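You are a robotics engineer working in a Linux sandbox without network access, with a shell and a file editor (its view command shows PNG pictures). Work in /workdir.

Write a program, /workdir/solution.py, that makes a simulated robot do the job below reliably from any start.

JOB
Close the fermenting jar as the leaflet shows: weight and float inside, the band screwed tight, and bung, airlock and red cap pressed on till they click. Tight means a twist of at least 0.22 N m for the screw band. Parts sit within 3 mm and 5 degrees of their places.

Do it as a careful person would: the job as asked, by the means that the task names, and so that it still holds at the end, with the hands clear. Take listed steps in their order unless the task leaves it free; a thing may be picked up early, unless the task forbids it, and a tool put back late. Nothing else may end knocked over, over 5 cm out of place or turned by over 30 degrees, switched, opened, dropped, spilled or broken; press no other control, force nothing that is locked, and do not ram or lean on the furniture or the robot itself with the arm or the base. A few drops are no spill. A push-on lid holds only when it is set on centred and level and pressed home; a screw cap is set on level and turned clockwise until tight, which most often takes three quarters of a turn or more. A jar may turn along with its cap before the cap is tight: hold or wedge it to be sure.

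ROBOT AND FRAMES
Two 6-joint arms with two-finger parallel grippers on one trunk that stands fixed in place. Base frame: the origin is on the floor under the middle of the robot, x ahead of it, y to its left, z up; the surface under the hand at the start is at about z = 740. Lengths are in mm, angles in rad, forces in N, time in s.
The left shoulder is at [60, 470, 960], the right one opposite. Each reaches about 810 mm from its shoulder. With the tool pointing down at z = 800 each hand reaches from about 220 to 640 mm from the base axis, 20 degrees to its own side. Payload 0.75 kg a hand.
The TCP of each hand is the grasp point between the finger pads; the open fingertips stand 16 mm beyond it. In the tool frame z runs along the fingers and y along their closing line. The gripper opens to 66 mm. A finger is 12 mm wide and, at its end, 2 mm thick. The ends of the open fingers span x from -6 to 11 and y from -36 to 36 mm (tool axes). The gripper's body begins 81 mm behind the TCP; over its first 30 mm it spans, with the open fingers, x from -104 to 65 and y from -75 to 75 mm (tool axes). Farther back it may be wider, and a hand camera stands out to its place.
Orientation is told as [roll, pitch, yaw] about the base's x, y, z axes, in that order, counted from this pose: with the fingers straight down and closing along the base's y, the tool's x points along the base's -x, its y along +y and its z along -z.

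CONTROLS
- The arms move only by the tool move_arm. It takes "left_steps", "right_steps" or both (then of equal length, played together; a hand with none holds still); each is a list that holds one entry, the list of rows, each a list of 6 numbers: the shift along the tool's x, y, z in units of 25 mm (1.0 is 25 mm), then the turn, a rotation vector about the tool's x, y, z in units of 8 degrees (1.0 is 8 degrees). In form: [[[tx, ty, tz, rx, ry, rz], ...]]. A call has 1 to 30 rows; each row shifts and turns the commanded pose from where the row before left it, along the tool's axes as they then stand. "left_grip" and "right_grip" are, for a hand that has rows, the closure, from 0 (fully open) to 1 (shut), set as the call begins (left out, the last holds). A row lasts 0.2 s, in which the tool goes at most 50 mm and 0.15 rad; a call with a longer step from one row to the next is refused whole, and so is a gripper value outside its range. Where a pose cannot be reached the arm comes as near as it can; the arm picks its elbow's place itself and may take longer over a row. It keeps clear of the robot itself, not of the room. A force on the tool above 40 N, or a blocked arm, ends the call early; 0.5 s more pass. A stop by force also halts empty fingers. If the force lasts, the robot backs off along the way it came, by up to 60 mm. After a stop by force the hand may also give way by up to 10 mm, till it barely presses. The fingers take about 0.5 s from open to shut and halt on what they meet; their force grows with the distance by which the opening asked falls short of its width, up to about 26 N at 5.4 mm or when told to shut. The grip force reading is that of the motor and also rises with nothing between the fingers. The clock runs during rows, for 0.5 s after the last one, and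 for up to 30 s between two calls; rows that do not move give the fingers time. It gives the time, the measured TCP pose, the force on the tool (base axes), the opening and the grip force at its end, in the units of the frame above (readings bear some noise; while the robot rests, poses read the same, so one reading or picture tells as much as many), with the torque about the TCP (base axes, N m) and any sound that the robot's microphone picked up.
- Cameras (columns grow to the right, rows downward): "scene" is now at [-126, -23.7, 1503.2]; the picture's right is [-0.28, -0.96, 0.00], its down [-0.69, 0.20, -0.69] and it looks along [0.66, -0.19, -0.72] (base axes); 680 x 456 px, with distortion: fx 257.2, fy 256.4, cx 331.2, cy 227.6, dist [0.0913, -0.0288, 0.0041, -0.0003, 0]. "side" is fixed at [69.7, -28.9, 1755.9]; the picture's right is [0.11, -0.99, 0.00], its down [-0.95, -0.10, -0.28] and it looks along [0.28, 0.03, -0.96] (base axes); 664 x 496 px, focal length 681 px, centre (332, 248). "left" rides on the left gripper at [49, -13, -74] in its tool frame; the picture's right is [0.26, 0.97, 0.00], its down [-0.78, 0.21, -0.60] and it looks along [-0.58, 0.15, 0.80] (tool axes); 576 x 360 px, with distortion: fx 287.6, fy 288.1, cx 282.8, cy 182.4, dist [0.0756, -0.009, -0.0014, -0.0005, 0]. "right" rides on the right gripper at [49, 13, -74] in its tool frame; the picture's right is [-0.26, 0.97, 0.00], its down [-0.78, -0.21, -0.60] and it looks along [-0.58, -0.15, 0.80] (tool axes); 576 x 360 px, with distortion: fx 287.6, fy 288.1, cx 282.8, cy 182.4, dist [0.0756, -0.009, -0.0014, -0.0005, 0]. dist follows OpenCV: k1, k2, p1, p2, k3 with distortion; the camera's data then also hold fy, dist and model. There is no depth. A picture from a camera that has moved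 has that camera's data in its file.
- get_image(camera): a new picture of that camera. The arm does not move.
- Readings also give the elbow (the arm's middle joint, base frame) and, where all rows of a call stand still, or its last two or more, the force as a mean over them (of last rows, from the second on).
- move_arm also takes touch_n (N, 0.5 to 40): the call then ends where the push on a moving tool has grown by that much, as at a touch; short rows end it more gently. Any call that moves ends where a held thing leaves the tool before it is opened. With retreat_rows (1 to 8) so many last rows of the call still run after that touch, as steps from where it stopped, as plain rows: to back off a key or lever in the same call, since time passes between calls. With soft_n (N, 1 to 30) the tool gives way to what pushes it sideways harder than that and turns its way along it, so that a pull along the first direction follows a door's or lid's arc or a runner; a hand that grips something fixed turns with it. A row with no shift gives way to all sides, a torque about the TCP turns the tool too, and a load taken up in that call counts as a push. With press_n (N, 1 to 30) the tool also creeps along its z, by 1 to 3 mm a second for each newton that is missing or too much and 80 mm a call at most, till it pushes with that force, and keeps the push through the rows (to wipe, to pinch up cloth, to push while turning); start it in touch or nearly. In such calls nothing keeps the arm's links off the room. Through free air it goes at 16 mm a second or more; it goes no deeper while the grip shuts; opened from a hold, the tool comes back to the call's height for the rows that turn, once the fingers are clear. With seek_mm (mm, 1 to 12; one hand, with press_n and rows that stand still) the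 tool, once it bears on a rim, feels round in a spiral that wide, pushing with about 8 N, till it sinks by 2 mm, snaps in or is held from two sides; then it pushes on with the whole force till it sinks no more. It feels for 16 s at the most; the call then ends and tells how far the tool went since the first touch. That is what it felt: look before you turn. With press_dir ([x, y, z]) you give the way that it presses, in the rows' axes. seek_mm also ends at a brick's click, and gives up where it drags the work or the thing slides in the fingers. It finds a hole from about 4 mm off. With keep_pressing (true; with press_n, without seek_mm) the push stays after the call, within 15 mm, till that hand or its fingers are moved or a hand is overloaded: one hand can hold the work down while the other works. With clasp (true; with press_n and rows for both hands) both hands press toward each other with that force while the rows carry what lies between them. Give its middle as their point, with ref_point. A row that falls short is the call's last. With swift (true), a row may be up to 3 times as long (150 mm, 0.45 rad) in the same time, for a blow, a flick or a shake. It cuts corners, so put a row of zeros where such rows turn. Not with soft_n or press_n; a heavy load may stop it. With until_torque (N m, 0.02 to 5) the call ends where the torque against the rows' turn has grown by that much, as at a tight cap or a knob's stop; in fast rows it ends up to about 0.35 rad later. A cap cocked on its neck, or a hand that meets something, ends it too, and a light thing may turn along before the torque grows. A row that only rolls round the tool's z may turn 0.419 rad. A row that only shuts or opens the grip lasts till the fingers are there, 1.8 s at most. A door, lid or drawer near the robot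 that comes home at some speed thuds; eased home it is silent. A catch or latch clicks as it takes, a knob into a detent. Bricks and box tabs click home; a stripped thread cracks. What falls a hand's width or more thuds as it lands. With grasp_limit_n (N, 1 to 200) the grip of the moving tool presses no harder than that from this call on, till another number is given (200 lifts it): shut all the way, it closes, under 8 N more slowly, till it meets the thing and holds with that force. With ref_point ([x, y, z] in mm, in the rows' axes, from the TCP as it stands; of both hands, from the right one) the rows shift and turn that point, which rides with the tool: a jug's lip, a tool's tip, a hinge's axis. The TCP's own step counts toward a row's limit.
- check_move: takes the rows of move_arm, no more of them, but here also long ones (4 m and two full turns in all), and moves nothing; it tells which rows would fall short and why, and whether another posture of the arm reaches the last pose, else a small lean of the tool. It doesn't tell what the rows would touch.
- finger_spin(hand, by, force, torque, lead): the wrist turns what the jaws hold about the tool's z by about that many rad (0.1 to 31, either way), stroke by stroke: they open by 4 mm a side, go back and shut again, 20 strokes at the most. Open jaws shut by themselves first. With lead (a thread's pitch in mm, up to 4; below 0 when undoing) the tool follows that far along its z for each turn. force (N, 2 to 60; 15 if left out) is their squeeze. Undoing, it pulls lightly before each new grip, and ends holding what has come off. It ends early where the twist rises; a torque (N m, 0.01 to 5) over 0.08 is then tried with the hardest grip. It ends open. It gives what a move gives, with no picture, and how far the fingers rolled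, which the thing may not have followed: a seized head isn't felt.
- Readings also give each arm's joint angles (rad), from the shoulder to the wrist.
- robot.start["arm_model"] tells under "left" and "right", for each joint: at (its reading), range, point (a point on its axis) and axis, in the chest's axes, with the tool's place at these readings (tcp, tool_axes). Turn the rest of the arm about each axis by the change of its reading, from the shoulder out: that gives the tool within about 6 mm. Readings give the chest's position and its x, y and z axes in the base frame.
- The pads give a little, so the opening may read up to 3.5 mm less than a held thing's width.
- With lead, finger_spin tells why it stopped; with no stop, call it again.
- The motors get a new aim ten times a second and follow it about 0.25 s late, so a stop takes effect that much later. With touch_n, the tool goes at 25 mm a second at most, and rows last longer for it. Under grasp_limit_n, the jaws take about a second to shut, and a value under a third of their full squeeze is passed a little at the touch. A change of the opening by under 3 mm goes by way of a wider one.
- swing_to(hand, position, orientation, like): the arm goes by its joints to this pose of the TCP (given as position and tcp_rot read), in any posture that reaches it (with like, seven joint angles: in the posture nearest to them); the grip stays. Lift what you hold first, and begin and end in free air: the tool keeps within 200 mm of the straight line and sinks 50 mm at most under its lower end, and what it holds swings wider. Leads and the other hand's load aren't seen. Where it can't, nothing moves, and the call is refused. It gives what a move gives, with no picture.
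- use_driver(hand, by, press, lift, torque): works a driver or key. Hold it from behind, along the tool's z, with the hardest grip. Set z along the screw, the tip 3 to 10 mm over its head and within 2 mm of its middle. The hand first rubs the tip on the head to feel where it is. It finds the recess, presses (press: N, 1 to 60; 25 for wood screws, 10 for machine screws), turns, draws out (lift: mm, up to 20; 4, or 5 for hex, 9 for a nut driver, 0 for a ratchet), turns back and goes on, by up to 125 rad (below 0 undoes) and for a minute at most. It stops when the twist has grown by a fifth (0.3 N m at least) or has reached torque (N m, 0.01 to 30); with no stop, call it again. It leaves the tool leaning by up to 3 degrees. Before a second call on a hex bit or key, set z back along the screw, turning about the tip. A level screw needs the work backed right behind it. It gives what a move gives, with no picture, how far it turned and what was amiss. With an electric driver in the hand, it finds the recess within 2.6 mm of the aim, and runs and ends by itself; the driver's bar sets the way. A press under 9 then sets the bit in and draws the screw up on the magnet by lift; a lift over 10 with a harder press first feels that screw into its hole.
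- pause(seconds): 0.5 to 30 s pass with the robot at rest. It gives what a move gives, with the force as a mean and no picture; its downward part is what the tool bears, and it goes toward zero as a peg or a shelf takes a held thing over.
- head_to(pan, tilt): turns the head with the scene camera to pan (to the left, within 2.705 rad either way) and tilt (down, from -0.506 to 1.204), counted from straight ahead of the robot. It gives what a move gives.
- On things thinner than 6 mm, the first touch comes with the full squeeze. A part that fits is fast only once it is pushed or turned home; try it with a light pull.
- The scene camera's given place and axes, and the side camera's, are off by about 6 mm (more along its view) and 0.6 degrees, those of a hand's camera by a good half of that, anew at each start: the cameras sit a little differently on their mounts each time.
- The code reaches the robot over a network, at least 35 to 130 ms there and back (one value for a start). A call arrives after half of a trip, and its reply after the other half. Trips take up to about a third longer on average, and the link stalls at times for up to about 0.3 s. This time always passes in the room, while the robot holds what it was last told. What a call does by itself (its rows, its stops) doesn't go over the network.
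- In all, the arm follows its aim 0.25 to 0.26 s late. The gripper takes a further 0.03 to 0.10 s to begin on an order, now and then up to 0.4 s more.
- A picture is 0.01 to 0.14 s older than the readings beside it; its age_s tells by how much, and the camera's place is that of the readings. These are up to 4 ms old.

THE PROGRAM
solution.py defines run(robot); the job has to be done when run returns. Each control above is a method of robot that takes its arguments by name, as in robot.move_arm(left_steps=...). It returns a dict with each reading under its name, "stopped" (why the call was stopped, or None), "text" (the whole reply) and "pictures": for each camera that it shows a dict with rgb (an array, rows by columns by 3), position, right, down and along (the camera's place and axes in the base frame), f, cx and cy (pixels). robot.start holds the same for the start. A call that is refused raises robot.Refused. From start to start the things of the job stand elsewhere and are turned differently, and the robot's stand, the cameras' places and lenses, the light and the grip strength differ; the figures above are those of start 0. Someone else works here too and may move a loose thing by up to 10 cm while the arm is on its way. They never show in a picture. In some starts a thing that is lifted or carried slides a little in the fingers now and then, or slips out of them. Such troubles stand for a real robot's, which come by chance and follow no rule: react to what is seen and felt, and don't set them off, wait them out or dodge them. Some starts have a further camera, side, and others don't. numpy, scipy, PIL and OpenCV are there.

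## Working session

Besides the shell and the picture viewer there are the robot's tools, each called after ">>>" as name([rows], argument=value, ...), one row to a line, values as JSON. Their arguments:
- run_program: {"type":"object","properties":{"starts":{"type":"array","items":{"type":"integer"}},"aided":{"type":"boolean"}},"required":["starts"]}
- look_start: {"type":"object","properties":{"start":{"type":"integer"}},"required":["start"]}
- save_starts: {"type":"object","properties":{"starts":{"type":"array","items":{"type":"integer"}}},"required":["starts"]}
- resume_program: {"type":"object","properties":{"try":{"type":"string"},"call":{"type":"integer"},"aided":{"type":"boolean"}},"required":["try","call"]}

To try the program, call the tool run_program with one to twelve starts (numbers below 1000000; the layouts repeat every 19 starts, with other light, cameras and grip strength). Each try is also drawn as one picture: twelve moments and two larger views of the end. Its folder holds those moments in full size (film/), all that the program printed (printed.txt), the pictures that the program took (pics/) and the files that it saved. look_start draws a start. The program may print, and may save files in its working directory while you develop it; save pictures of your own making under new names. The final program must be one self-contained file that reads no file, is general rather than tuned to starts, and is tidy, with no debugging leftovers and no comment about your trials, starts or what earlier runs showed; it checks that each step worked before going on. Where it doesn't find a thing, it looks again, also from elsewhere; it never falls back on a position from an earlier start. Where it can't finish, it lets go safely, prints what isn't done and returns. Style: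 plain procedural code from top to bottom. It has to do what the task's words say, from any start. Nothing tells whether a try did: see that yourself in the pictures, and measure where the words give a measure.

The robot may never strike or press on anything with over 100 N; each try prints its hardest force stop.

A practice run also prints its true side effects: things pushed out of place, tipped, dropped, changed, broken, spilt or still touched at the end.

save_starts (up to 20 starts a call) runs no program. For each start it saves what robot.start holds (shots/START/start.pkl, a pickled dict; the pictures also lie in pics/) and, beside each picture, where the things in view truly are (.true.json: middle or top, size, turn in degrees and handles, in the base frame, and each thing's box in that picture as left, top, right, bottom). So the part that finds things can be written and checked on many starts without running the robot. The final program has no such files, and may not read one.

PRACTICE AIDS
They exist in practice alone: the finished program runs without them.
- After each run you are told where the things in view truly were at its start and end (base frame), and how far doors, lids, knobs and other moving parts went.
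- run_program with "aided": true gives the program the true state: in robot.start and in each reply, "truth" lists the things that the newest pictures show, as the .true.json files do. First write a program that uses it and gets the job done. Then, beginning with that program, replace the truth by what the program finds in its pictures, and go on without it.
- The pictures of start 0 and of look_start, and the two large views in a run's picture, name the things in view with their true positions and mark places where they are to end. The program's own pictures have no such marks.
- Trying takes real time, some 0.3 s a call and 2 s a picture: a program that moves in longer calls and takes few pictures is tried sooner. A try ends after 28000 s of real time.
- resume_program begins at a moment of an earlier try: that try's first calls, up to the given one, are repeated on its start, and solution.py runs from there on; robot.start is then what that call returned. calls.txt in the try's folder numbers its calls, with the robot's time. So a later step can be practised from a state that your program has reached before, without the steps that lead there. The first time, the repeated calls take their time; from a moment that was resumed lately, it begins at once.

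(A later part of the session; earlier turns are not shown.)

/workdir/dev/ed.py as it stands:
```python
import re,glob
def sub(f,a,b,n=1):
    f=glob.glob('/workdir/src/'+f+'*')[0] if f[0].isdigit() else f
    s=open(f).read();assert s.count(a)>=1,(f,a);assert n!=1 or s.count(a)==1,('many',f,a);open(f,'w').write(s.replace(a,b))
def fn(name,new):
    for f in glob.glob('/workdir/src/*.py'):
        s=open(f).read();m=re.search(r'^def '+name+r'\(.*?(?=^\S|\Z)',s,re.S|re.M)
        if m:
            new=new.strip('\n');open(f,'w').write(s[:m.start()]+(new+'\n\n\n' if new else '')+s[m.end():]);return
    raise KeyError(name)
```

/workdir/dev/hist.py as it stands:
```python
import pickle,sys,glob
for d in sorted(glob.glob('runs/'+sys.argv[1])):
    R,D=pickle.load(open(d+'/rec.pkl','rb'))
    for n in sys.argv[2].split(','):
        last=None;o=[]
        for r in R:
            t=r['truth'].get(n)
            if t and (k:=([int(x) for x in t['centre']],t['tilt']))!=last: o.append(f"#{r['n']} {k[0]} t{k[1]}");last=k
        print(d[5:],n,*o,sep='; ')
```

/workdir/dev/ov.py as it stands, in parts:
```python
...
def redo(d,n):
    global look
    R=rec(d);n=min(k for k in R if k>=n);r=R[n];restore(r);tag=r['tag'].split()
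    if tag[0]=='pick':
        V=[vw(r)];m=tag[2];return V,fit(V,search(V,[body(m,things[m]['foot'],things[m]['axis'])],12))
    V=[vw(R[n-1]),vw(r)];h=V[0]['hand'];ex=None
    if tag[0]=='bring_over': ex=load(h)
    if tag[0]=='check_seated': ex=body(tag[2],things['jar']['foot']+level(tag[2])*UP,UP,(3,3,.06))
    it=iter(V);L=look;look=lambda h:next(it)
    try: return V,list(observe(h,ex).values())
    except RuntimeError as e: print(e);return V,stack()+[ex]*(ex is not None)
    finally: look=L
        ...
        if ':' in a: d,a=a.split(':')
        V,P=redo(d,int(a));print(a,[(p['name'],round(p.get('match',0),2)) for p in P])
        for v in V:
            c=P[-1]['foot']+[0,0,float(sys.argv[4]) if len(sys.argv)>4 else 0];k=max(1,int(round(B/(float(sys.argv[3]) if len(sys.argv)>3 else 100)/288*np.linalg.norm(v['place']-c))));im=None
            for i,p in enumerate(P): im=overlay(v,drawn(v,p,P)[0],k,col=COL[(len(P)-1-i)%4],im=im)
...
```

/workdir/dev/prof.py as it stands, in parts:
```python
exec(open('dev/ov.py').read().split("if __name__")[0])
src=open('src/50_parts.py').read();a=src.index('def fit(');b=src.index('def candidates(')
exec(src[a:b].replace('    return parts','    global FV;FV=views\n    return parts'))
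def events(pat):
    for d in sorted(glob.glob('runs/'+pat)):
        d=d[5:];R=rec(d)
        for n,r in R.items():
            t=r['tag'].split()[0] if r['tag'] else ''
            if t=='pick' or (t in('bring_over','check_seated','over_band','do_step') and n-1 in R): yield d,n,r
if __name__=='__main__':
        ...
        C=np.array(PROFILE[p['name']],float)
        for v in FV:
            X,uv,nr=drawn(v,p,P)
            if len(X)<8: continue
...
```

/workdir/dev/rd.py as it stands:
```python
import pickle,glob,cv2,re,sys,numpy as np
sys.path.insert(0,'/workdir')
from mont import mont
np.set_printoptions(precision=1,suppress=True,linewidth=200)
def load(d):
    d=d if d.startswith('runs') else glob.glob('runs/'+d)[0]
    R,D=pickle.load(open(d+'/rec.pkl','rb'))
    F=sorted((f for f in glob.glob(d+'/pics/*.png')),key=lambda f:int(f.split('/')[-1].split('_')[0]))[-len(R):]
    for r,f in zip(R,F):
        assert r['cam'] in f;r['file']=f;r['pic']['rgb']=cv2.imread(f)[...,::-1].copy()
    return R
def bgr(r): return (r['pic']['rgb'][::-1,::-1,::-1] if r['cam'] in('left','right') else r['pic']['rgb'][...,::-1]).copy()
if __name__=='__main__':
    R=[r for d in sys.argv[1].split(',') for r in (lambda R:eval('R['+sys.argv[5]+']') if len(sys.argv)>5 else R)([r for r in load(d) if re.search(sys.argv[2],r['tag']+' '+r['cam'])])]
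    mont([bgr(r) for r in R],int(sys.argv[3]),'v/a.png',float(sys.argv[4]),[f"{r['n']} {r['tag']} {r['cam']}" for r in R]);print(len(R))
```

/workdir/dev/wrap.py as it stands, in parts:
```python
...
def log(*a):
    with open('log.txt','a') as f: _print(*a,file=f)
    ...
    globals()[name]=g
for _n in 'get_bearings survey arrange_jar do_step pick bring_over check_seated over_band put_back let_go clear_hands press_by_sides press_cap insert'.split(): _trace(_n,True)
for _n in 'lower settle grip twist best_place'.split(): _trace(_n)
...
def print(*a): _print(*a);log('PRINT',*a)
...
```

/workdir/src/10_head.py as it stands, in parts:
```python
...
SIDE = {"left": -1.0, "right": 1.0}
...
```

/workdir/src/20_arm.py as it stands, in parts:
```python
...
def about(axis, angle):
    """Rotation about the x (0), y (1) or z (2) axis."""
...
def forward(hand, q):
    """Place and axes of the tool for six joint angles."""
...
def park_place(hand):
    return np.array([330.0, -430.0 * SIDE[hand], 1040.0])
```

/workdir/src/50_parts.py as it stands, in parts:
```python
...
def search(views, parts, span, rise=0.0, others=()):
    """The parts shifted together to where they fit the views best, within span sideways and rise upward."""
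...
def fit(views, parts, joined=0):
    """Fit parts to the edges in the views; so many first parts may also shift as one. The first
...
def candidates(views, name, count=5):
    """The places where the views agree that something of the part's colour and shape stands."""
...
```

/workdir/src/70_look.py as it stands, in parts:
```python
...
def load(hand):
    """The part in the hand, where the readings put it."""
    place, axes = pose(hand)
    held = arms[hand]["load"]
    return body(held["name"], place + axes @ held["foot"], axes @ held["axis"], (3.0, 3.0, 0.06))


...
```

```bash
cd /workdir; cat > dev/lg.py <<'E'
# python3 dev/lg.py RUNGLOB step1,step2 : compact log of those steps
import sys,re,glob
for d in sorted(glob.glob('runs/'+sys.argv[1])):
    on=False;o=''
    for l in open(d+'/log.txt'):
        l=l.rstrip()
        if 'do_step' in l and l[0].isdigit(): on=l.split()[-1] in sys.argv[2].split(',')
        if 'arrange_jar' in l and l[0].isdigit() and 'jar' in sys.argv[2].split(','): on=True
        if not on or (len(sys.argv)>3 and not re.search(sys.argv[3],l)): continue
        s=re.sub(r'\s+',' ',l.strip()).replace('[ ','[').replace(' ]',']').replace(' left','L').replace(' right','R').replace('. ',' ').replace('.]',']').replace(' -> ','>').replace('abs err','abs')
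        if s.startswith('twist'): s=s.split('>')[1].split()[0]
        if s.startswith('settle'): s='s'+s.split('[')[1][:-1]+('' if 'True' in s else '!')
        o+=('\n' if l[0].isdigit() and 'let_go' not in l or 'obs#' in l or 'PRINT' in l else ' ')+s
    print('==',d[5:],o)
E
python3 dev/lg.py '042_start[47]' bung;  python3 dev/lg.py '042_start12' bung,airlock
```

```text
== 042_start4 
334 #232 do_step bung
334 #232 pickR bung 0.50 s1 lowerR>-0.02 [3] [-5.9 -4.5 0.1] gripR 0 200>22.00 [1]
348 #242 insertR bung
348 #242 bring_overR bung
obs#247 ja72 we64 li52 ba76 bu39 bung-lid [-23.4 -34.9 52.5] tilt [1.9 3.6] TRUE [-23 -33 52] tilt 0 abs [9.7 -1.7 -1.2] s1 s6
obs#257 ja77 we44 li52 ba77 bu41 bung-lid [-0.2 0 22.5] tilt [-0.1 -0.5] TRUE [1 2 21] tilt 5 abs [10.1 -1.4 -1.5] s3 lowerR>5.43 [3] [-2 -6.3 2.1] s2
PRINT bung: the bung is not where it should be
379 #268 clear_hands
379 #268 put_backR s4 lowerR>4.49 [7] [-3.8 -3.5 1.5] 399 #282 let_goR gripR 40>39.90 [1]
411 #287 do_step bung
411 #287 pickR bung 0.50 s3 lowerR>-0.65 [4] [-2.6 -2.8 0.7] gripR 0 200>21.70 [1]
430 #301 insertR bung
430 #301 bring_overR bung
PRINT bung: the bung is not where it should be
438 #306 clear_hands
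438 #306 put_backR s1 lowerR>0.71 [4] [0.2 0.5 -0.7] 449 #313 let_goR gripR 40>39.50 [1]
461 #318 do_step bung
461 #318 pickR bung 0.50 s2 lowerR>-1.03 [3] [-4.5 -4.9 1] gripR 0 200>21.70 [1]
476 #329 insertR bung
476 #329 bring_overR bung
PRINT bung: the bung is not where it should be END 484 real 761
== 042_start7 
387 #255 do_step bung
387 #255 pickL bung 0.50 s8! lowerL>-0.05 [2] [-3.1 3.3 -0.2] gripL 0 200>22.40 [1]
412 #273 insertL bung
412 #273 bring_overL bung
obs#278 ja75 we74 li70 ba84 bu41 bung-lid [-21.6 26.1 54.7] tilt [0.4 -2.1] TRUE [-23 26 55] tilt 1 abs [3 2.4 -1.4] s8! s8!
obs#297 ja74 we74 li56 ba82 bu43 bung-lid [0.4 3.9 23.2] tilt [-0 0.6] TRUE [1 3 22] tilt 4 abs [2.6 2 -1.5] s8! lowerL>0.00 [5] [1.6 -3.4 1.5] lowerL>0.39 [1] [0.7 -0.9 2.5] lowerL>10.98 [6] [-2.9 3.2 8.9] 466 #317 let_goL gripL 40>40.30 [1]
470 #319 check_seatedL bung bung
obs#322 ja72 we73 li43 ba86 bu66 bung-lid [0.7 -0.3 6.3] tilt [1.6 -0.7] TRUE [0 -1 7] tilt 0 abs [2.8 2.1 -1.4]
472 #322 press_by_sides bung
obs#328 ja66 we68 li55 ba81 bu70 bung-lid [0.3 -0.1 6.5] tilt [0.2 -0.1] TRUE [0 -1 7] tilt 0 abs [5.4 1.2 0.1] s6 gripR 0 200>22.40 [1] >>> snap lowerR>10.54 [2] [0.7 2.5 -0.3] gripR 66.00>65.90 [1]Traceback (most recent call last):
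  File "/workdir/dev/lg.py", line 13, in <module>
    o+=('\n' if l[0].isdigit() and 'let_go' not in l or 'obs#' in l or 'PRINT' in l else ' ')+s
                ~^^^
IndexError: string index out of range
```

```bash
cd /workdir; sed -i 's/        l=l.rstrip()/        l=l.rstrip() or " "/' dev/lg.py; python3 dev/lg.py '042_start12' bung,airlock | head -32 | cut -c1-330; python3 dev/lg.py '042_start7' airlock,float,cap | cut -c1-330
```

```text
== 042_start12 
333 #216 do_step bung
333 #216 pickR bung 0.70 s2 lowerR>-0.68 [2] [-8.9 -6.7 1.3] gripR 0 200>22.00 [1]
348 #227 insertR bung
348 #227 bring_overR bung
obs#232 ja74 we74 li60 ba79 bu59 bung-lid [-17.5 -31.4 49.9] tilt [0.2 2.3] TRUE [-17 -30 49] tilt 0 abs [1.1 3 -2.2] s1 s1
obs#237 ja75 we71 li50 ba78 bu54 bung-lid [0.1 0 23.3] tilt [-0.7 -0.8] TRUE [1 1 22] tilt 3 abs [1 3 -1.7] s6 lowerR>0.75 [5] [-3.5 -2.8 -1.4] lowerR>0.78 [1] [-6.7 -10.6 -2.4] lowerR>9.56 [7] [-0.7 1.8 5.1] 386 #256 let_goR gripR 40>40.00 [1]
390 #258 check_seatedR bung bung
obs#261 ja76 we73 li43 ba75 bu70 bung-lid [0.2 -0.3 6.5] tilt [2.1 1.3] TRUE [1 0 7] tilt 0 abs [1.5 3.4 -1.4]
391 #261 press_by_sides bung
obs#267 ja74 we68 li64 ba78 bu65 bung-lid [-0.1 -0.1 6.3] tilt [0 0.1] TRUE [1 0 7] tilt 0 abs [3.5 3.1 -1.2] s3 gripL 0 200>21.20 [1] >>> snap lowerL>10.40 [1] [-1.9 0.8 0.9] gripL 66.00>65.50 [1]
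415 #276 do_step airlock
415 #276 pickR airlock 0.80 s5 lowerR>-2.93 [6] [-0.5 0.3 -0.3] gripR 0 9>31.70 [1]
440 #294 insertR airlock
440 #294 bring_overR airlock
obs#299 ja76 we72 li59 ba80 bu67 ai56 airlock-bung [-18.1 -32.4 62.4] tilt [0.7 -0.9] TRUE [-18 -33 62] tilt 1 abs [1.6 1.6 -2.3] s1 s2
obs#305 ja75 we74 li60 ba79 bu58 ai67 airlock-bung [0.9 -1.7 27.5] tilt [-2.2 -0.8] TRUE [0 -2 25] tilt 3 abs [0.9 3.2 -2.9] s8! lowerR>0.61 [3] [-2.1 -3.1 -1.8] lowerR>-0.76 [1] [-2.4 -2.8 -3] >>> snap lowerR>10.70 [3] [1.4 1.2 -1.9] 472 #320 let_goR gripR 50>50.00 [1]
477 #323 check_seatedR airlock airlock
obs#326 ja75 we74 li57 ba82 bu70 ai54 airlock-bung [-2 1.9 12.4] tilt [0.8 0.3] TRUE [0 0 12] tilt 0 abs [2.4 0.7 -2.2]
PRINT airlock: the airlock sits [-2.5 1.6 0.4] mm off its place
479 #326 clear_hands
488 #328 do_step airlock
488 #328 pickL airlock 0.50 s1 lowerL>0.80 [7] [2.2 -2.9 1.1] gripL 0 9>31.30 [1]
508 #342 insertL airlock
508 #342 bring_overL airlock
PRINT airlock: the jar is not where it was
514 #346 clear_hands
514 #346 put_backL s8! >>> pop lowerL>3.59 [6] [-1.4 2.2 -2.3] 533 #361 let_goL gripL 50>50.00 [1]
546 #366 survey () (jar)
556 #371 arrange_jar best_place>([372 44 739.3]L 0.50) [0]
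561 #372 pickL jar 0.50 s1 lowerL>-1.40 [3] [-6.4 6.1 -1.6] gripL 0 200>61.90 [1] gripL 66>65.90 [1] Traceback (most recent call last): File "solution.py", line 1298, in run arrange_jar() if step == "jar" else do_step(step) ~~~~~~~^^^^^^ File "solution.py", line 1359, in g try: r=f(*a,**k) ~^^^^^^^^ File "solution.py", line 1286
== 042_start7 
500 #341 do_step airlock
500 #341 pickR airlock 0.90 s1 lowerR>-0.70 [6] [-3.2 -1.7 -2.2] gripR 0 9>31.00 [1]
521 #354 insertR airlock
521 #354 bring_overR airlock
obs#358 ja71 we54 li47 ba85 bu57 ai60 airlock-bung [-13.1 -36.1 54.3] tilt [-3.6 -6.2] TRUE [-13 -38 50] tilt 9 abs [3.5 0.2 -1.7] s0 s1
obs#362 ja69 we54 li49 ba83 bu61 ai65 airlock-bung [-0.2 -1.5 29.7] tilt [-1.3 -3.3] TRUE [0 -2 27] tilt 4 abs [3.2 1 -1.3] s0 s2
obs#367 ja68 we52 li43 ba81 bu56 ai57 airlock-bung [-0.4 0.1 27.4] tilt [-0.7 -1.1] TRUE [0 -1 27] tilt 1 abs [3.3 1 -1.7] s4 lowerR>0.74 [2] [5.3 13.1 3.2] lowerR>0.14 [1] [-2.2 -6.2 -0.4] >>> snap, pop lowerR>8.28 [4] [-6 -13.5 -3.2] 550 #378 let_goR gripR 50>49.90 [1]
555 #381 check_seatedR airlock airlock
obs#384 ja70 we51 li53 ba82 bu59 ai66 airlock-bung [0.1 0.6 12] tilt [0.6 0.5] TRUE [0 0 12] tilt 0 abs [4 1.7 -1]
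557 #384 press_by_sides bung
obs#388 ja71 we73 li73 ba83 bu68 ai68 airlock-bung [-0.1 -0.5 12.5] tilt [0.1 -0.5] TRUE [0 0 12] tilt 0 abs [6.3 1.5 -0.5] s6 gripR 0 200>22.10 [1] >>> snap lowerR>11.82 [2] [3.1 5.8 0.2] gripR 66.00>65.90 [1]
582 #401 do_step float
582 #401 pickL float 0.50
PRINT float: the float is not where it was
594 #406 clear_hands
601 #408 survey () (float)
625 #419 arrange_jar best_place>([341.9 189.6 739.7] None None) [0]
625 #419 do_step float
625 #419 pickL float 0.50 s8! lowerL>-0.01 [2] [-0.7 0.7 -0.9] gripL 0 200>23.00 [1]
651 #436 insertL float
651 #436 bring_overL float
obs#441 ja76 we71 li53 ba88 bu46 ai46 fl70 float-airlock [-23.2 26.2 114.2] tilt [0 2.2] TRUE [-24 27 113] tilt 1 abs [3.4 3.2 -2] s1 s8!
obs#453 ja79 we68 li66 ba90 bu56 ai51 fl76 float-airlock [2 3.7 80.5] tilt [-3.3 0.5] TRUE [1 4 80] tilt 2 abs [2.9 3.2 -1.8] s1 s8!
obs#465 ja78 we68 li55 ba91 bu54 ai51 fl79 float-airlock [1.8 1.8 80.9] tilt [-1 1.5] TRUE [1 2 80] tilt 1 abs [2.7 3.5 -2.2] s8! lowerL>-0.38 [3] [2.2 -2.8 0.7] lowerL>0.58 [4] [-0.1 -0.1 -0.9] 707 #480 let_goL gripL 40>40.30 [1]
710 #482 check_seatedL float float
obs#485 ja78 we71 li38 ba88 bu60 ai66 fl75 float-airlock [0.9 1.7 29.8] tilt [-0 0.6] TRUE [1 2 29] tilt 0 abs [3.5 2.6 -1.8]
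712 #485 do_step cap
712 #485 pickL cap 0.60 s8! lowerL>1.04 [4] [-6.9 12.1 5.4] gripL 0 200>36.20 [1]
744 #505 insertL cap
744 #505 bring_overL cap
obs#510 ja81 we68 li33 ba88 bu52 ai64 fl76 ca64 cap-airlock [-26.7 31 117.6] tilt [1.5 0.2] TRUE [-26 30 116] tilt 2 abs [3.7 3.1 -1.7] s8! s8!
obs#529 ja77 we69 li58 ba88 bu54 ai56 fl80 ca59 cap-airlock [1.3 0 80] tilt [0.8 2.3] TRUE [2 1 78] tilt 3 abs [4.4 3.4 -2.6] s8! lowerL>7.00 [3] [-3.8 3.9 0.8] s8!
obs#551 ja76 we68 li48 ba91 bu59 ai71 fl81 ca59 cap-airlock [3.2 3.5 79.6] tilt [1.6 -0.5] TRUE [3 3 80] tilt 0 abs [3.3 3.1 -1.3] s8!
obs#561 ja80 we69 li57 ba91 bu52 ai70 fl82 ca59 cap-airlock [1.8 0.9 80.7] tilt [2.1 0.4] TRUE [2 1 80] tilt 0 abs [3.6 2.7 -2.1] s8! >>> pop lowerL>6.04 [2] [0.9 -0.7 1.8] s8!
obs#582 ja79 we71 li64 ba91 bu56 ai68 fl82 ca60 cap-airlock [1.7 0.3 80.5] tilt [2.8 0.5] TRUE [2 0 80] tilt 0 abs [3.6 2.7 -2] s8! lowerL>6.20 [4] [-5.6 4.6 1.2] s1 s2
obs#601 ja77 we71 li55 ba92 bu51 ai66 fl81 ca59 cap-airlock [1.4 0.9 79.9] tilt [-1 -0.9] TRUE [1 0 79] tilt 3 abs [3.6 3 -1.5] s8! lowerL>0.32 [3] [2.3 -2.3 0.8] lowerL>-0.18 [0] [2.3 -2.3 0.8] 875 #612 let_goL gripL 54>54.10 [1]
878 #614 check_seatedL cap cap
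obs#617 ja77 we71 li41 ba91 bu50 ai56 fl72 ca70 cap-airlock [0 -0.2 67.9] tilt [1.6 -1.3] TRUE [0 0 69] tilt 0 abs [3.9 3 -1.5]
879 #617 press_by_sides bung
obs#622 ja71 we70 li58 ba79 bu65 ai56 fl61 ca78 cap-airlock [0.2 -0.1 68.6] tilt [-0.1 0.4] TRUE [0 0 69] tilt 0 abs [6.6 2.6 0] s1 >>> snap gripR 0 200>22.10 [1] lowerR>12.09 [5] [-3.1 -5.6 6] gripR 66.00>65.90 [1]
907 #633 press_by_sides airlock
obs#637 ja60 we44 li52 ba75 bu51 ai69 fl68 ca65 cap-airlock [0.6 0.3 69] tilt [-0.2 -0.1] TRUE [0 0 69] tilt 0 abs [-0.7 5.1 -0.3] s2 gripR 0 9>31.00 [1] lowerR>11.84 [5] [-0.8 1.4 1.5] gripR 66.00>65.90 [1]
932 #649 press_cap
obs#653 ja78 we68 li37 ba86 bu59 ai61 fl66 ca77 cap-airlock [-0 0.9 69.2] tilt [2.2 -0.7] TRUE [0 0 69] tilt 0 abs [5.2 1.2 -3.2] s0 s1 s8! >>> snap
953 #665 clear_hands END 961 real 1608
```

```bash
cd /workdir; cat > dev/td.py <<'E'
exec(open('dev/off.py').read())
R,D=pickle.load(open(f'runs/{sys.argv[1]}/rec.pkl','rb'));n=0
for h,q0,p,L,q,k,t in D:
    if re.search(sys.argv[2],t):
        n+=1
        if not int(sys.argv[3])<=n<int(sys.argv[4]): continue
        P=lambda q:forward(h,q)[0]+forward(h,q)[1]@[0,0,28]
        A=about(2,SIDE[h]*q0[0]);I=lambda x:np.round(1000*x).astype(int)
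        print(len(p),'want',(P(p[-1])-P(q0))@A,'err',(P(q)-P(p[-1]))@A,'dq',I(p[-1]-q0)[[0,1,4]],'eq',I(q-p[-1]),'L',I(L[:,[1,2,4]].T.ravel()),'q4 %.2f'%q[4])
E
python3 dev/td.py 042_start7 'insert left bung' 0 20 | sed 's/  */ /g'
```

```text
2 want [ 33.7 -2.6 -19.7] err [1.9 2.7 4.1] dq [ 11 112 -196] eq [ -9 -6 -5 11 0 -17] L [-27 -11 -24 -5 0 9] q4 0.39
1 want [ -1.9 -1.8 -11.3] err [-0.8 1.7 -0. ] dq [ 7 27 2] eq [ -7 -1 1 13 3 -19] L [-27 -6 -21 -5 0 9] q4 0.40
1 want [ 0.9 -1.5 0. ] err [0.7 1.6 0.3] dq [ 7 2 -5] eq [-10 1 -1 29 -2 -36] L [-27 -5 -21 -5 0 8] q4 0.39
1 want [-0.8 -0.3 -0.5] err [0.6 2.8 0.5] dq [7 0 4] eq [ -9 0 0 8 -4 -13] L [-27 -5 -21 -5 1 8] q4 0.39
1 want [-0.7 -4.6 -0.4] err [0.6 2.4 0.5] dq [13 0 3] eq [-12 0 0 27 -3 -34] L [-27 -5 -21 -5 1 9] q4 0.39
1 want [-0.6 -0.8 -0.4] err [-0.4 1.4 -0.3] dq [8 0 3] eq [ -9 0 0 25 2 -33] L [-27 -5 -21 -5 1 9] q4 0.40
1 want [ 0.3 -1.6 0.2] err [-0.2 1.5 -0. ] dq [ 9 0 -2] eq [-10 0 0 27 2 -31] L [-27 -5 -21 -5 1 8] q4 0.40
1 want [ 0.2 -1.3 0.1] err [-0.1 1.4 -0. ] dq [ 9 0 -1] eq [ -9 0 0 27 1 -31] L [-27 -5 -21 -5 0 8] q4 0.40
1 want [-0.1 -1.4 -0.1] err [0.1 1.4 0.1] dq [9 0 0] eq [ -9 0 0 25 0 -31] L [-27 -5 -21 -5 0 8] q4 0.40
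1 want [ 0.2 -1.6 -5.2] err [1. 1.9 1.2] dq [ 9 14 -6] eq [-10 -2 0 25 -4 -29] L [-27 -5 -21 -5 0 8] q4 0.39
1 want [-0.9 -2. -1.2] err [ 0.2 1.3 -1.1] dq [10 2 4] eq [ -6 3 0 15 -3 -19] L [-27 -4 -21 -5 1 8] q4 0.39
1 want [-0.2 -2.1 1.1] err [-0.5 2. -1.7] dq [ 8 -3 2] eq [ -7 4 -1 10 3 -10] L [-27 -7 -21 -5 1 9] q4 0.39
1 want [ 0.5 -2.4 1.7] err [1.2 1.7 2.1] dq [ 8 -4 -1] eq [ -7 -4 0 15 -5 -20] L [-30 -7 -21 -5 1 8] q4 0.39
1 want [-1.2 -1.3 -2.1] err [0.9 1.2 0.4] dq [6 4 5] eq [ -6 1 0 17 -5 -22] L [-27 -7 -21 -5 1 8] q4 0.39
1 want [-1. -1. -0.6] err [-0.4 1.5 0. ] dq [6 0 5] eq [ -7 -1 0 17 2 -20] L [-27 -7 -21 -5 1 9] q4 0.39
1 want [ 0.4 -1.5 0.3] err [-0.4 0.9 0. ] dq [ 7 0 -2] eq [ -7 -1 0 22 3 -29] L [-27 -7 -21 -5 1 8] q4 0.39
1 want [ 0.5 -0.5 0.3] err [-0.3 1.1 -0.2] dq [ 6 0 -3] eq [ -8 0 0 22 2 -27] L [-27 -7 -21 -5 0 8] q4 0.39
1 want [ 2.3 -1.2 -2.2] err [-0.1 2. 0.2] dq [ 8 10 -16] eq [ -7 -1 0 10 1 -10] L [-27 -7 -21 -5 -1 8] q4 0.38
1 want [-0. -2.9 -0. ] err [0.4 2.1 0.5] dq [9 0 0] eq [-10 -1 -1 22 0 -29] L [-27 -7 -21 -5 -2 8] q4 0.38
```

```bash
cd /workdir; cat > dev/tr.py <<'E'
exec(open('dev/off.py').read())
for d in sorted(glob.glob('runs/'+sys.argv[1])):
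  R,D=pickle.load(open(d+'/rec.pkl','rb'))
  for H in SIDE:
    A=[];b=[]
    for h,q0,p,L,q,k,t in D:
        if h!=H or 'push' in k or len(p)<2 and not 'pick' in t: continue
        (P,X),(P1,X1)=forward(h,p[-1]),forward(h,q);r,tg,z=about(2,SIDE[h]*q[0]).T
        w=Rotation.from_matrix(X1@X.T).as_rotvec()*1000;arm=(P-park_place(h))/1000
        A+=[np.r_[tg,np.cross(arm,tg)],np.r_[0,0,0,r]/4,np.r_[0,0,0,z]/4];b+=[(P1-P)@tg,w@r/4,w@z/4]
    A=np.array(A);b=np.array(b);x=np.linalg.lstsq(A,b,rcond=1e-3)[0];e=(b-A@x).reshape(-1,3)*[1,4,4]
    print(d[5:],H,len(e),'x',x,'rms before',np.sqrt(((b.reshape(-1,3)*[1,4,4])**2).mean(0)),'after',e.std(0))
E
python3 dev/tr.py '042*'
```

```text
042_start0 left 34 x [-1.  -0.4  0.  -0.7 -2.7 -0.9] rms before [1.5 1.7 2.4] after [1.1 1.1 2.2]
042_start0 right 56 x [ 0.3  0.2 -0.  -1.6  0.7  1.8] rms before [0.7 1.7 3.3] after [0.7 1.6 2.8]
042_start12 left 82 x [-0.5  1.2 -0.  -0.8 -0.6 -0.4] rms before [1.  1.6 3. ] after [0.9 1.5 3. ]
042_start12 right 49 x [ 0.5 -0.6  0.  -2.7  0.7  1. ] rms before [1.2 2.5 3.5] after [1.1 2.1 3.1]
042_start2 left 129 x [ 1.1 -0.9  0.   3.3  1.9  1.5] rms before [1.4 2.1 3.9] after [1.1 2.  3.5]
042_start2 right 64 x [-1.  -0.4  0.  -1.2  0.5 -0.1] rms before [1.  1.5 2.7] after [0.9 1.5 2.7]
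042_start3 left 103 x [ 0.4  2.   0.   0.7  1.3 -1.8] rms before [1.3 1.6 3.6] after [0.9 1.6 2.9]
042_start3 right 29 x [-0.2  0.1 -0.  -2.1 -0.5  0.9] rms before [0.8 2.4 3.3] after [0.7 1.8 3.1]
042_start4 left 27 x [ 0.7  0.1  0.  -0.7 -1.6 -1.1] rms before [0.9 2.  3.4] after [0.8 1.7 3.2]
042_start4 right 84 x [-0.7 -0.5 -0.  -1.5  0.9  0.4] rms before [1.  1.8 3.1] after [1.  1.7 3.1]
042_start7 left 123 x [ 1.1  1.2 -0.  -1.   1.6 -1. ] rms before [1.4 2.3 2.9] after [0.9 1.7 2.6]
042_start7 right 58 x [ 0.9  0.2  0.  -0.3 -1.1  0.5] rms before [1.1 2.8 3.3] after [1.  2.6 3.2]
```

```bash
cd /workdir; cat > dev/rel.py <<'E'
import pickle,sys,glob,numpy as np
a,b=sys.argv[2].split('-')
for d in sorted(glob.glob('runs/'+sys.argv[1])):
    R,D=pickle.load(open(d+'/rec.pkl','rb'));last=None;o=[]
    for r in R:
        T=r['truth']
        if a in T and b in T and r['tag'].split()[:1] in(['check_seated'],['over_band'],['press_by_sides'],['bring_over'],['press_cap']):
            k=(np.array(T[a]['centre'])-T[b]['centre'])[:2].astype(int).tolist(),[int(x) for x in T[b]['centre'][:2]],int(T[b]['yaw'])
            if k!=last and np.hypot(*k[0])<10: o.append(f"#{r['n']} {r['tag'][:4]} {k[0]} {k[1]} {k[2]}".replace(', ',','));last=k
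    print(d[5:],*o,sep='; ')
E
python3 dev/rel.py '042*' weight-jar; python3 dev/lg.py '042*' screwed,tight 'twist|lower|grip.* 0 |PRINT|over_band' | cut -c1-250; python3 dev/hist.py 042_start0 bung;  python3 dev/hist.py 042_start7 float | cut -c1-200
```

```text
042_start0; #97 chec [0,1] [311,78] -8; #158 chec [0,2] [310,78] -7; #198 over [0,1] [308,81] -18; #225 over [1,1] [307,78] -53
042_start12; #71 chec [1,-1] [440,88] 105; #173 over [1,-1] [442,89] 96; #196 over [-1,-1] [441,89] 39; #231 brin [-1,-1] [436,89] 14; #260 chec [-2,-1] [437,89] 14; #325 chec [-1,-1] [437,88] 14; #345 brin [0,-2] [410,116] 16
042_start2; #88 chec [1,-1] [419,68] -64; #161 chec [1,-1] [419,67] -65; #196 over [1,-1] [421,69] -72; #248 over [1,-2] [425,69] -87; #279 brin [0,-2] [422,71] -112; #301 chec [0,-1] [422,71] -112; #340 brin [0,-2] [422,71] -112; #366 chec [0,-1] [422,71] -112; #485 pres [0,-1] [423,71] -112; #518 pres [0,-1] [423,71] -113; #559 pres [-1,2] [424,71] -114; #592 pres [0,1] [424,71] -114; #625 pres [0,2] [424,71] -114
042_start3; #98 chec [1,0] [346,114] -114; #220 over [3,1] [346,115] -118; #253 over [1,-6] [353,110] 111; #289 brin [-2,-5] [353,114] 87; #524 brin [-1,-5] [353,114] 87
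042_start4; #91 chec [2,-1] [312,61] 25; #187 over [2,-1] [316,67] 22; #214 over [1,-2] [316,67] -19; #246 brin [0,-2] [315,67] -37
042_start7; #85 chec [1,-1] [334,184] 33; #173 chec [0,-2] [334,184] 33; #206 over [0,-1] [332,185] 8; #234 over [-1,-1] [334,187] -45; #277 brin [-1,0] [334,189] -72; #321 chec [0,-2] [335,189] -73; #357 brin [1,-2] [336,189] -72; #440 brin [2,-2] [336,189] -72; #616 chec [2,-3] [336,189] -72; #636 pres [3,-3] [336,189] -71; #652 pres [3,-3] [336,189] -72
== 042_start0 
219 #159 over_bandL -2.90 66.00 lowerL>0.39 [2] [-2.8 6.4 -2.9] gripL 0>62.20 [1] 0.10 0.05 0.05 0.07 0.09 0.11 0.10 0.04 0.05 0.02 0.02 0.13 0.05 0.08 0.02
274 #194 over_bandL -2.90 66.00 lowerL>-0.45 [1] [1.1 -1.1 0.3] gripL 0>62.20 [1] 0.08 0.04 0.04 0.09 0.07 0.05 0.16 0.13 0.03
319 #222 over_bandL -0.50 50 lowerL>4.61 [4] [-3.9 4.9 3.6] -0.03 -0.04 0.40 0.47 0.07
== 042_start12 
215 #143 over_bandL -2.90 66.00 lowerL>-0.71 [0] [11.6 -11.7 1.1] gripL 0>62.30 [1] 0.10 0.07 0.07 0.03 0.06 0.07 0.09 0.07 0.03 0.04 0.09 0.08 0.04 0.05 0.06
261 #169 over_bandL -2.90 66.00 lowerL>0.61 [1] [-3.8 3.4 -1.1] gripL 0>62.30 [1] 0.01 0.03 0.06 0.05 0.05 0.05 0.08 0.15 0.12 0.03
304 #193 over_bandL -0.50 50 lowerL>5.30 [4] [-9.7 8.4 -2.2] 0.02 0.00 0.21 0.32 0.43 -0.03
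== 042_start2 
227 #162 over_bandL -2.90 66.00 lowerL>-0.53 [2] [-0.3 0.9 -1.5] gripL 0>61.40 [1] 0.07 0.07 0.11 0.10 0.10 0.08 0.08 0.06 0.06 0.08 0.07 0.08 0.06 0.05 -0.01
278 #192 over_bandL -2.90 66.00 lowerL>11.56 [6] [-1.7 1.5 0.6]
PRINT screwed: the fingers did not get round the band
324 #217 over_bandL -2.90 66.00 lowerL>0.24 [1] [-11.7 12.2 -1.1] gripL 0>62.40 [1] 0.07 0.09 0.07 0.08 0.08 0.09 0.28 0.09
370 #245 over_bandL -0.50 50 lowerL>5.21 [5] [4.4 -4.2 2.6] 0.01 -0.01 0.35 0.31 0.47 0.08
== 042_start3 
258 #184 over_bandL -2.90 66.00 lowerL>0.04 [2] [-1.3 3.9 -0.3] gripL 0>62.10 [1] 0.05 0.05 0.06 0.06 0.08 0.02 0.04 0.06 0.09 0.08 0.04 0.07 0.01 0.06 0.01
311 #216 over_bandL -2.90 66.00 lowerL>0.36 [4] [4.2 -4.8 -0.2] gripL 0>61.90 [1] -0.01 0.03 0.02 0.07 -0.00 -0.02 0.03 0.06 0.08 0.15 0.12 -0.00
366 #250 over_bandL -0.50 50 lowerL>5.17 [4] [-5.3 6.7 0.2] -0.01 -0.03 0.27 0.37 0.40 0.03
== 042_start4 
216 #156 over_bandL -2.90 66.00 lowerL>-0.25 [1] [1.1 -1.2 -1] gripL 0>62.30 [1] 0.06 0.08 0.06 0.08 0.06 0.04 0.06 0.06 0.08 0.04 0.03 0.04 0.06 0.10 0.05
263 #183 over_bandL -2.90 66.00 lowerL>0.72 [1] [3.2 -4.5 -0.7] gripL 0>61.90 [1] 0.12 0.09 0.08 0.09 0.02 0.04 0.22 0.23 0.08
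308 #211 over_bandL -0.50 50 lowerL>5.43 [4] [-0.2 0.9 4.4] -0.03 -0.01 0.54 0.54 0.07
== 042_start7 
260 #174 over_bandL -2.90 66.00 lowerL>-0.22 [1] [0.3 -1.1 1.3] gripL 0>61.40 [1] -0.02 0.02 0.03 0.04 0.01 0.04 0.05 0.06 0.01 0.09 0.06 0.07 0.03 0.07 -0.03
307 #202 over_bandL -2.90 66.00 lowerL>-0.19 [1] [-4 1.8 -1.6] gripL 0>62.40 [1] 0.04 0.06 0.09 0.05 0.02 0.05 -0.04 0.18 0.12 -0.01
356 #231 over_bandL -0.50 50 lowerL>5.31 [4] [0.4 -0.7 5.8] -0.07 -0.11 0.30 0.46 0.40 0.03
042_start0; bung; #4 [288, -264, 752] t0; #248 [202, -270, 752] t90; #253 [202, -272, 751] t90
042_start7; float; #4 [335, -23, 779] t0; #406 [396, -6, 779] t0; #440 [313, 215, 1021] t1; #452 [338, 192, 987] t2; #464 [338, 190, 987] t1; #484 [338, 190, 937] t0; #636 [338, 187, 937] t0; #652 [33
```

```bash
cd /workdir; sed -i "s/if tag\[0\]=='bring_over'/if tag[0] in('bring_over','insert')/" dev/ov.py; sed -i "s/'over_band','do_step')/'over_band','insert','press_by_sides','press_cap')/" dev/prof.py
time python3 dev/ov.py 042_start4:247,257,306,042_start7:297 450 70 8
```

```text
247 [('jar', np.float64(0.72)), ('weight', np.float64(0.64)), ('lid', np.float64(0.52)), ('band', np.float64(0.76)), ('bung', np.float64(0.39))]
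257 [('jar', np.float64(0.77)), ('weight', np.float64(0.44)), ('lid', np.float64(0.52)), ('band', np.float64(0.77)), ('bung', np.float64(0.41))]
the bung is not where it should be
306 [('jar', 0), ('weight', 0), ('lid', 0), ('band', 0), ('bung', 0)]
297 [('jar', np.float64(0.74)), ('weight', np.float64(0.74)), ('lid', np.float64(0.56)), ('band', np.float64(0.82)), ('bung', np.float64(0.43))]
real	0m4.246s
user	0m4.000s
sys	0m0.162s
```

View /workdir/v/a.png

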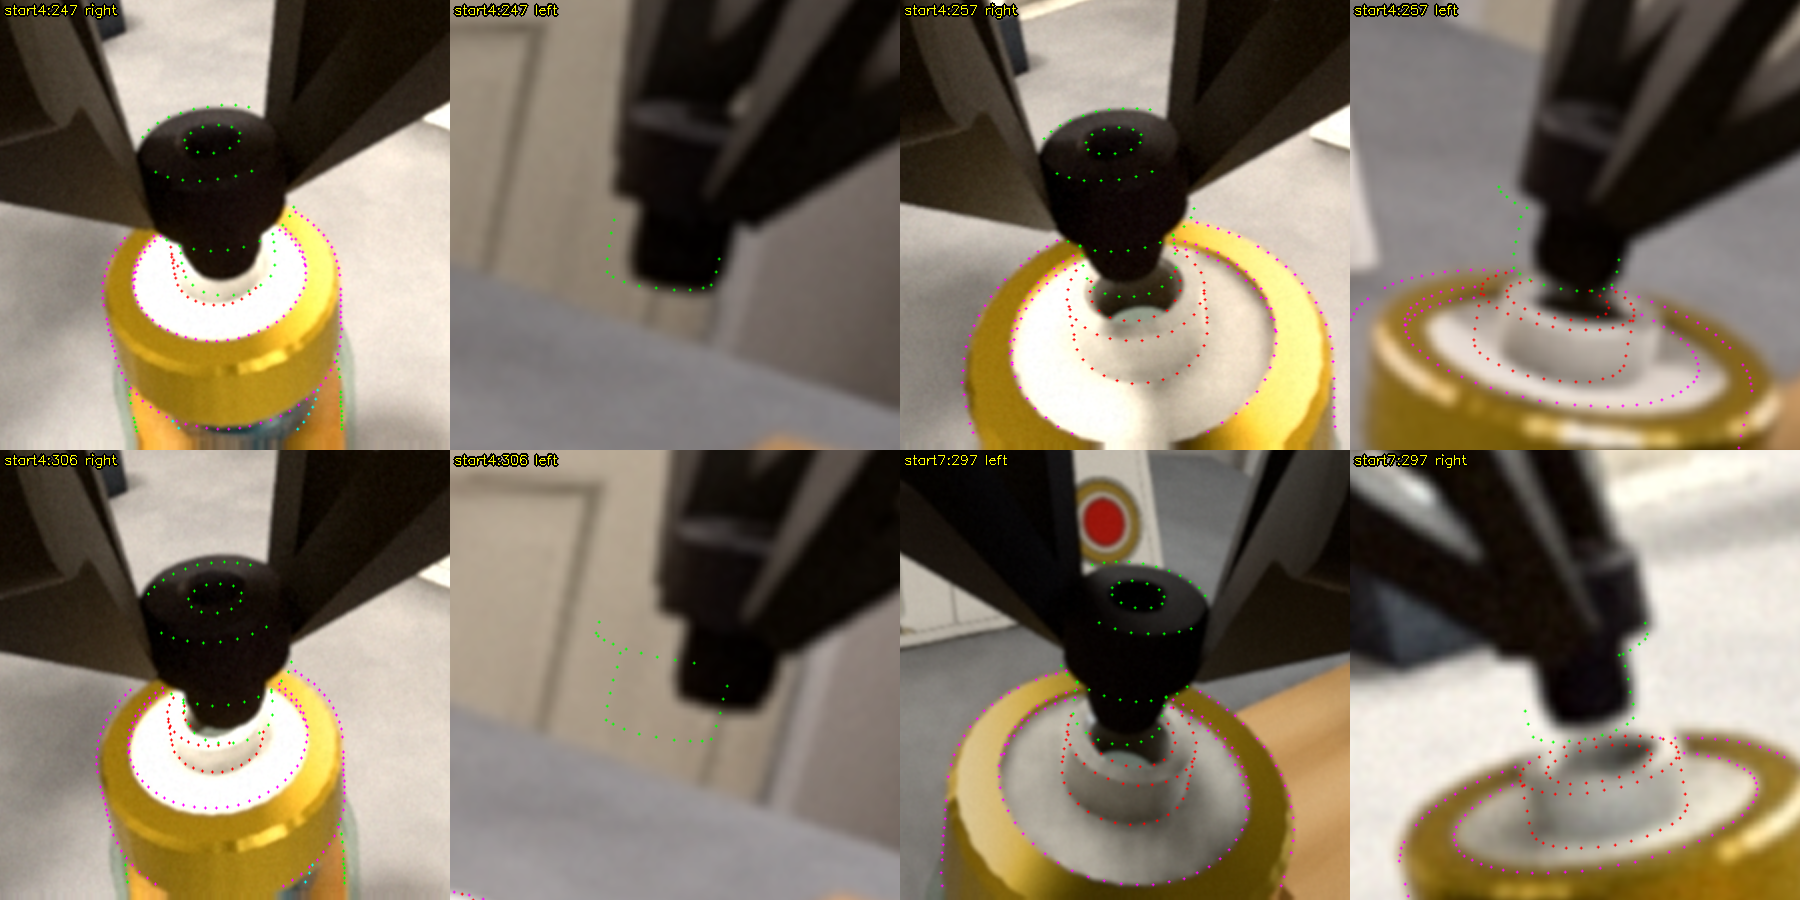

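```bash
cd /workdir; python3 - <<'E'
exec(open('dev/ed.py').read())
sub('dev/ov.py',"COL=[","""src=open('src/50_parts.py').read();a=src.index('def fit(');b=src.index('def candidates(')
exec(src[a:b].replace('    return parts','    global FV;FV=views\\n    return parts'))
COL=[""")
sub('dev/ov.py',"        for v in V:\n","        for v in FV:\n")
sub('dev/ov.py',"round(p.get('match',0),2)","round(float(p.get('match',0)),2)")
E
python3 dev/ov.py 042_start7:367,384,453,485,561,653 450 110 25 >/dev/null
```

```text
(no output)
```

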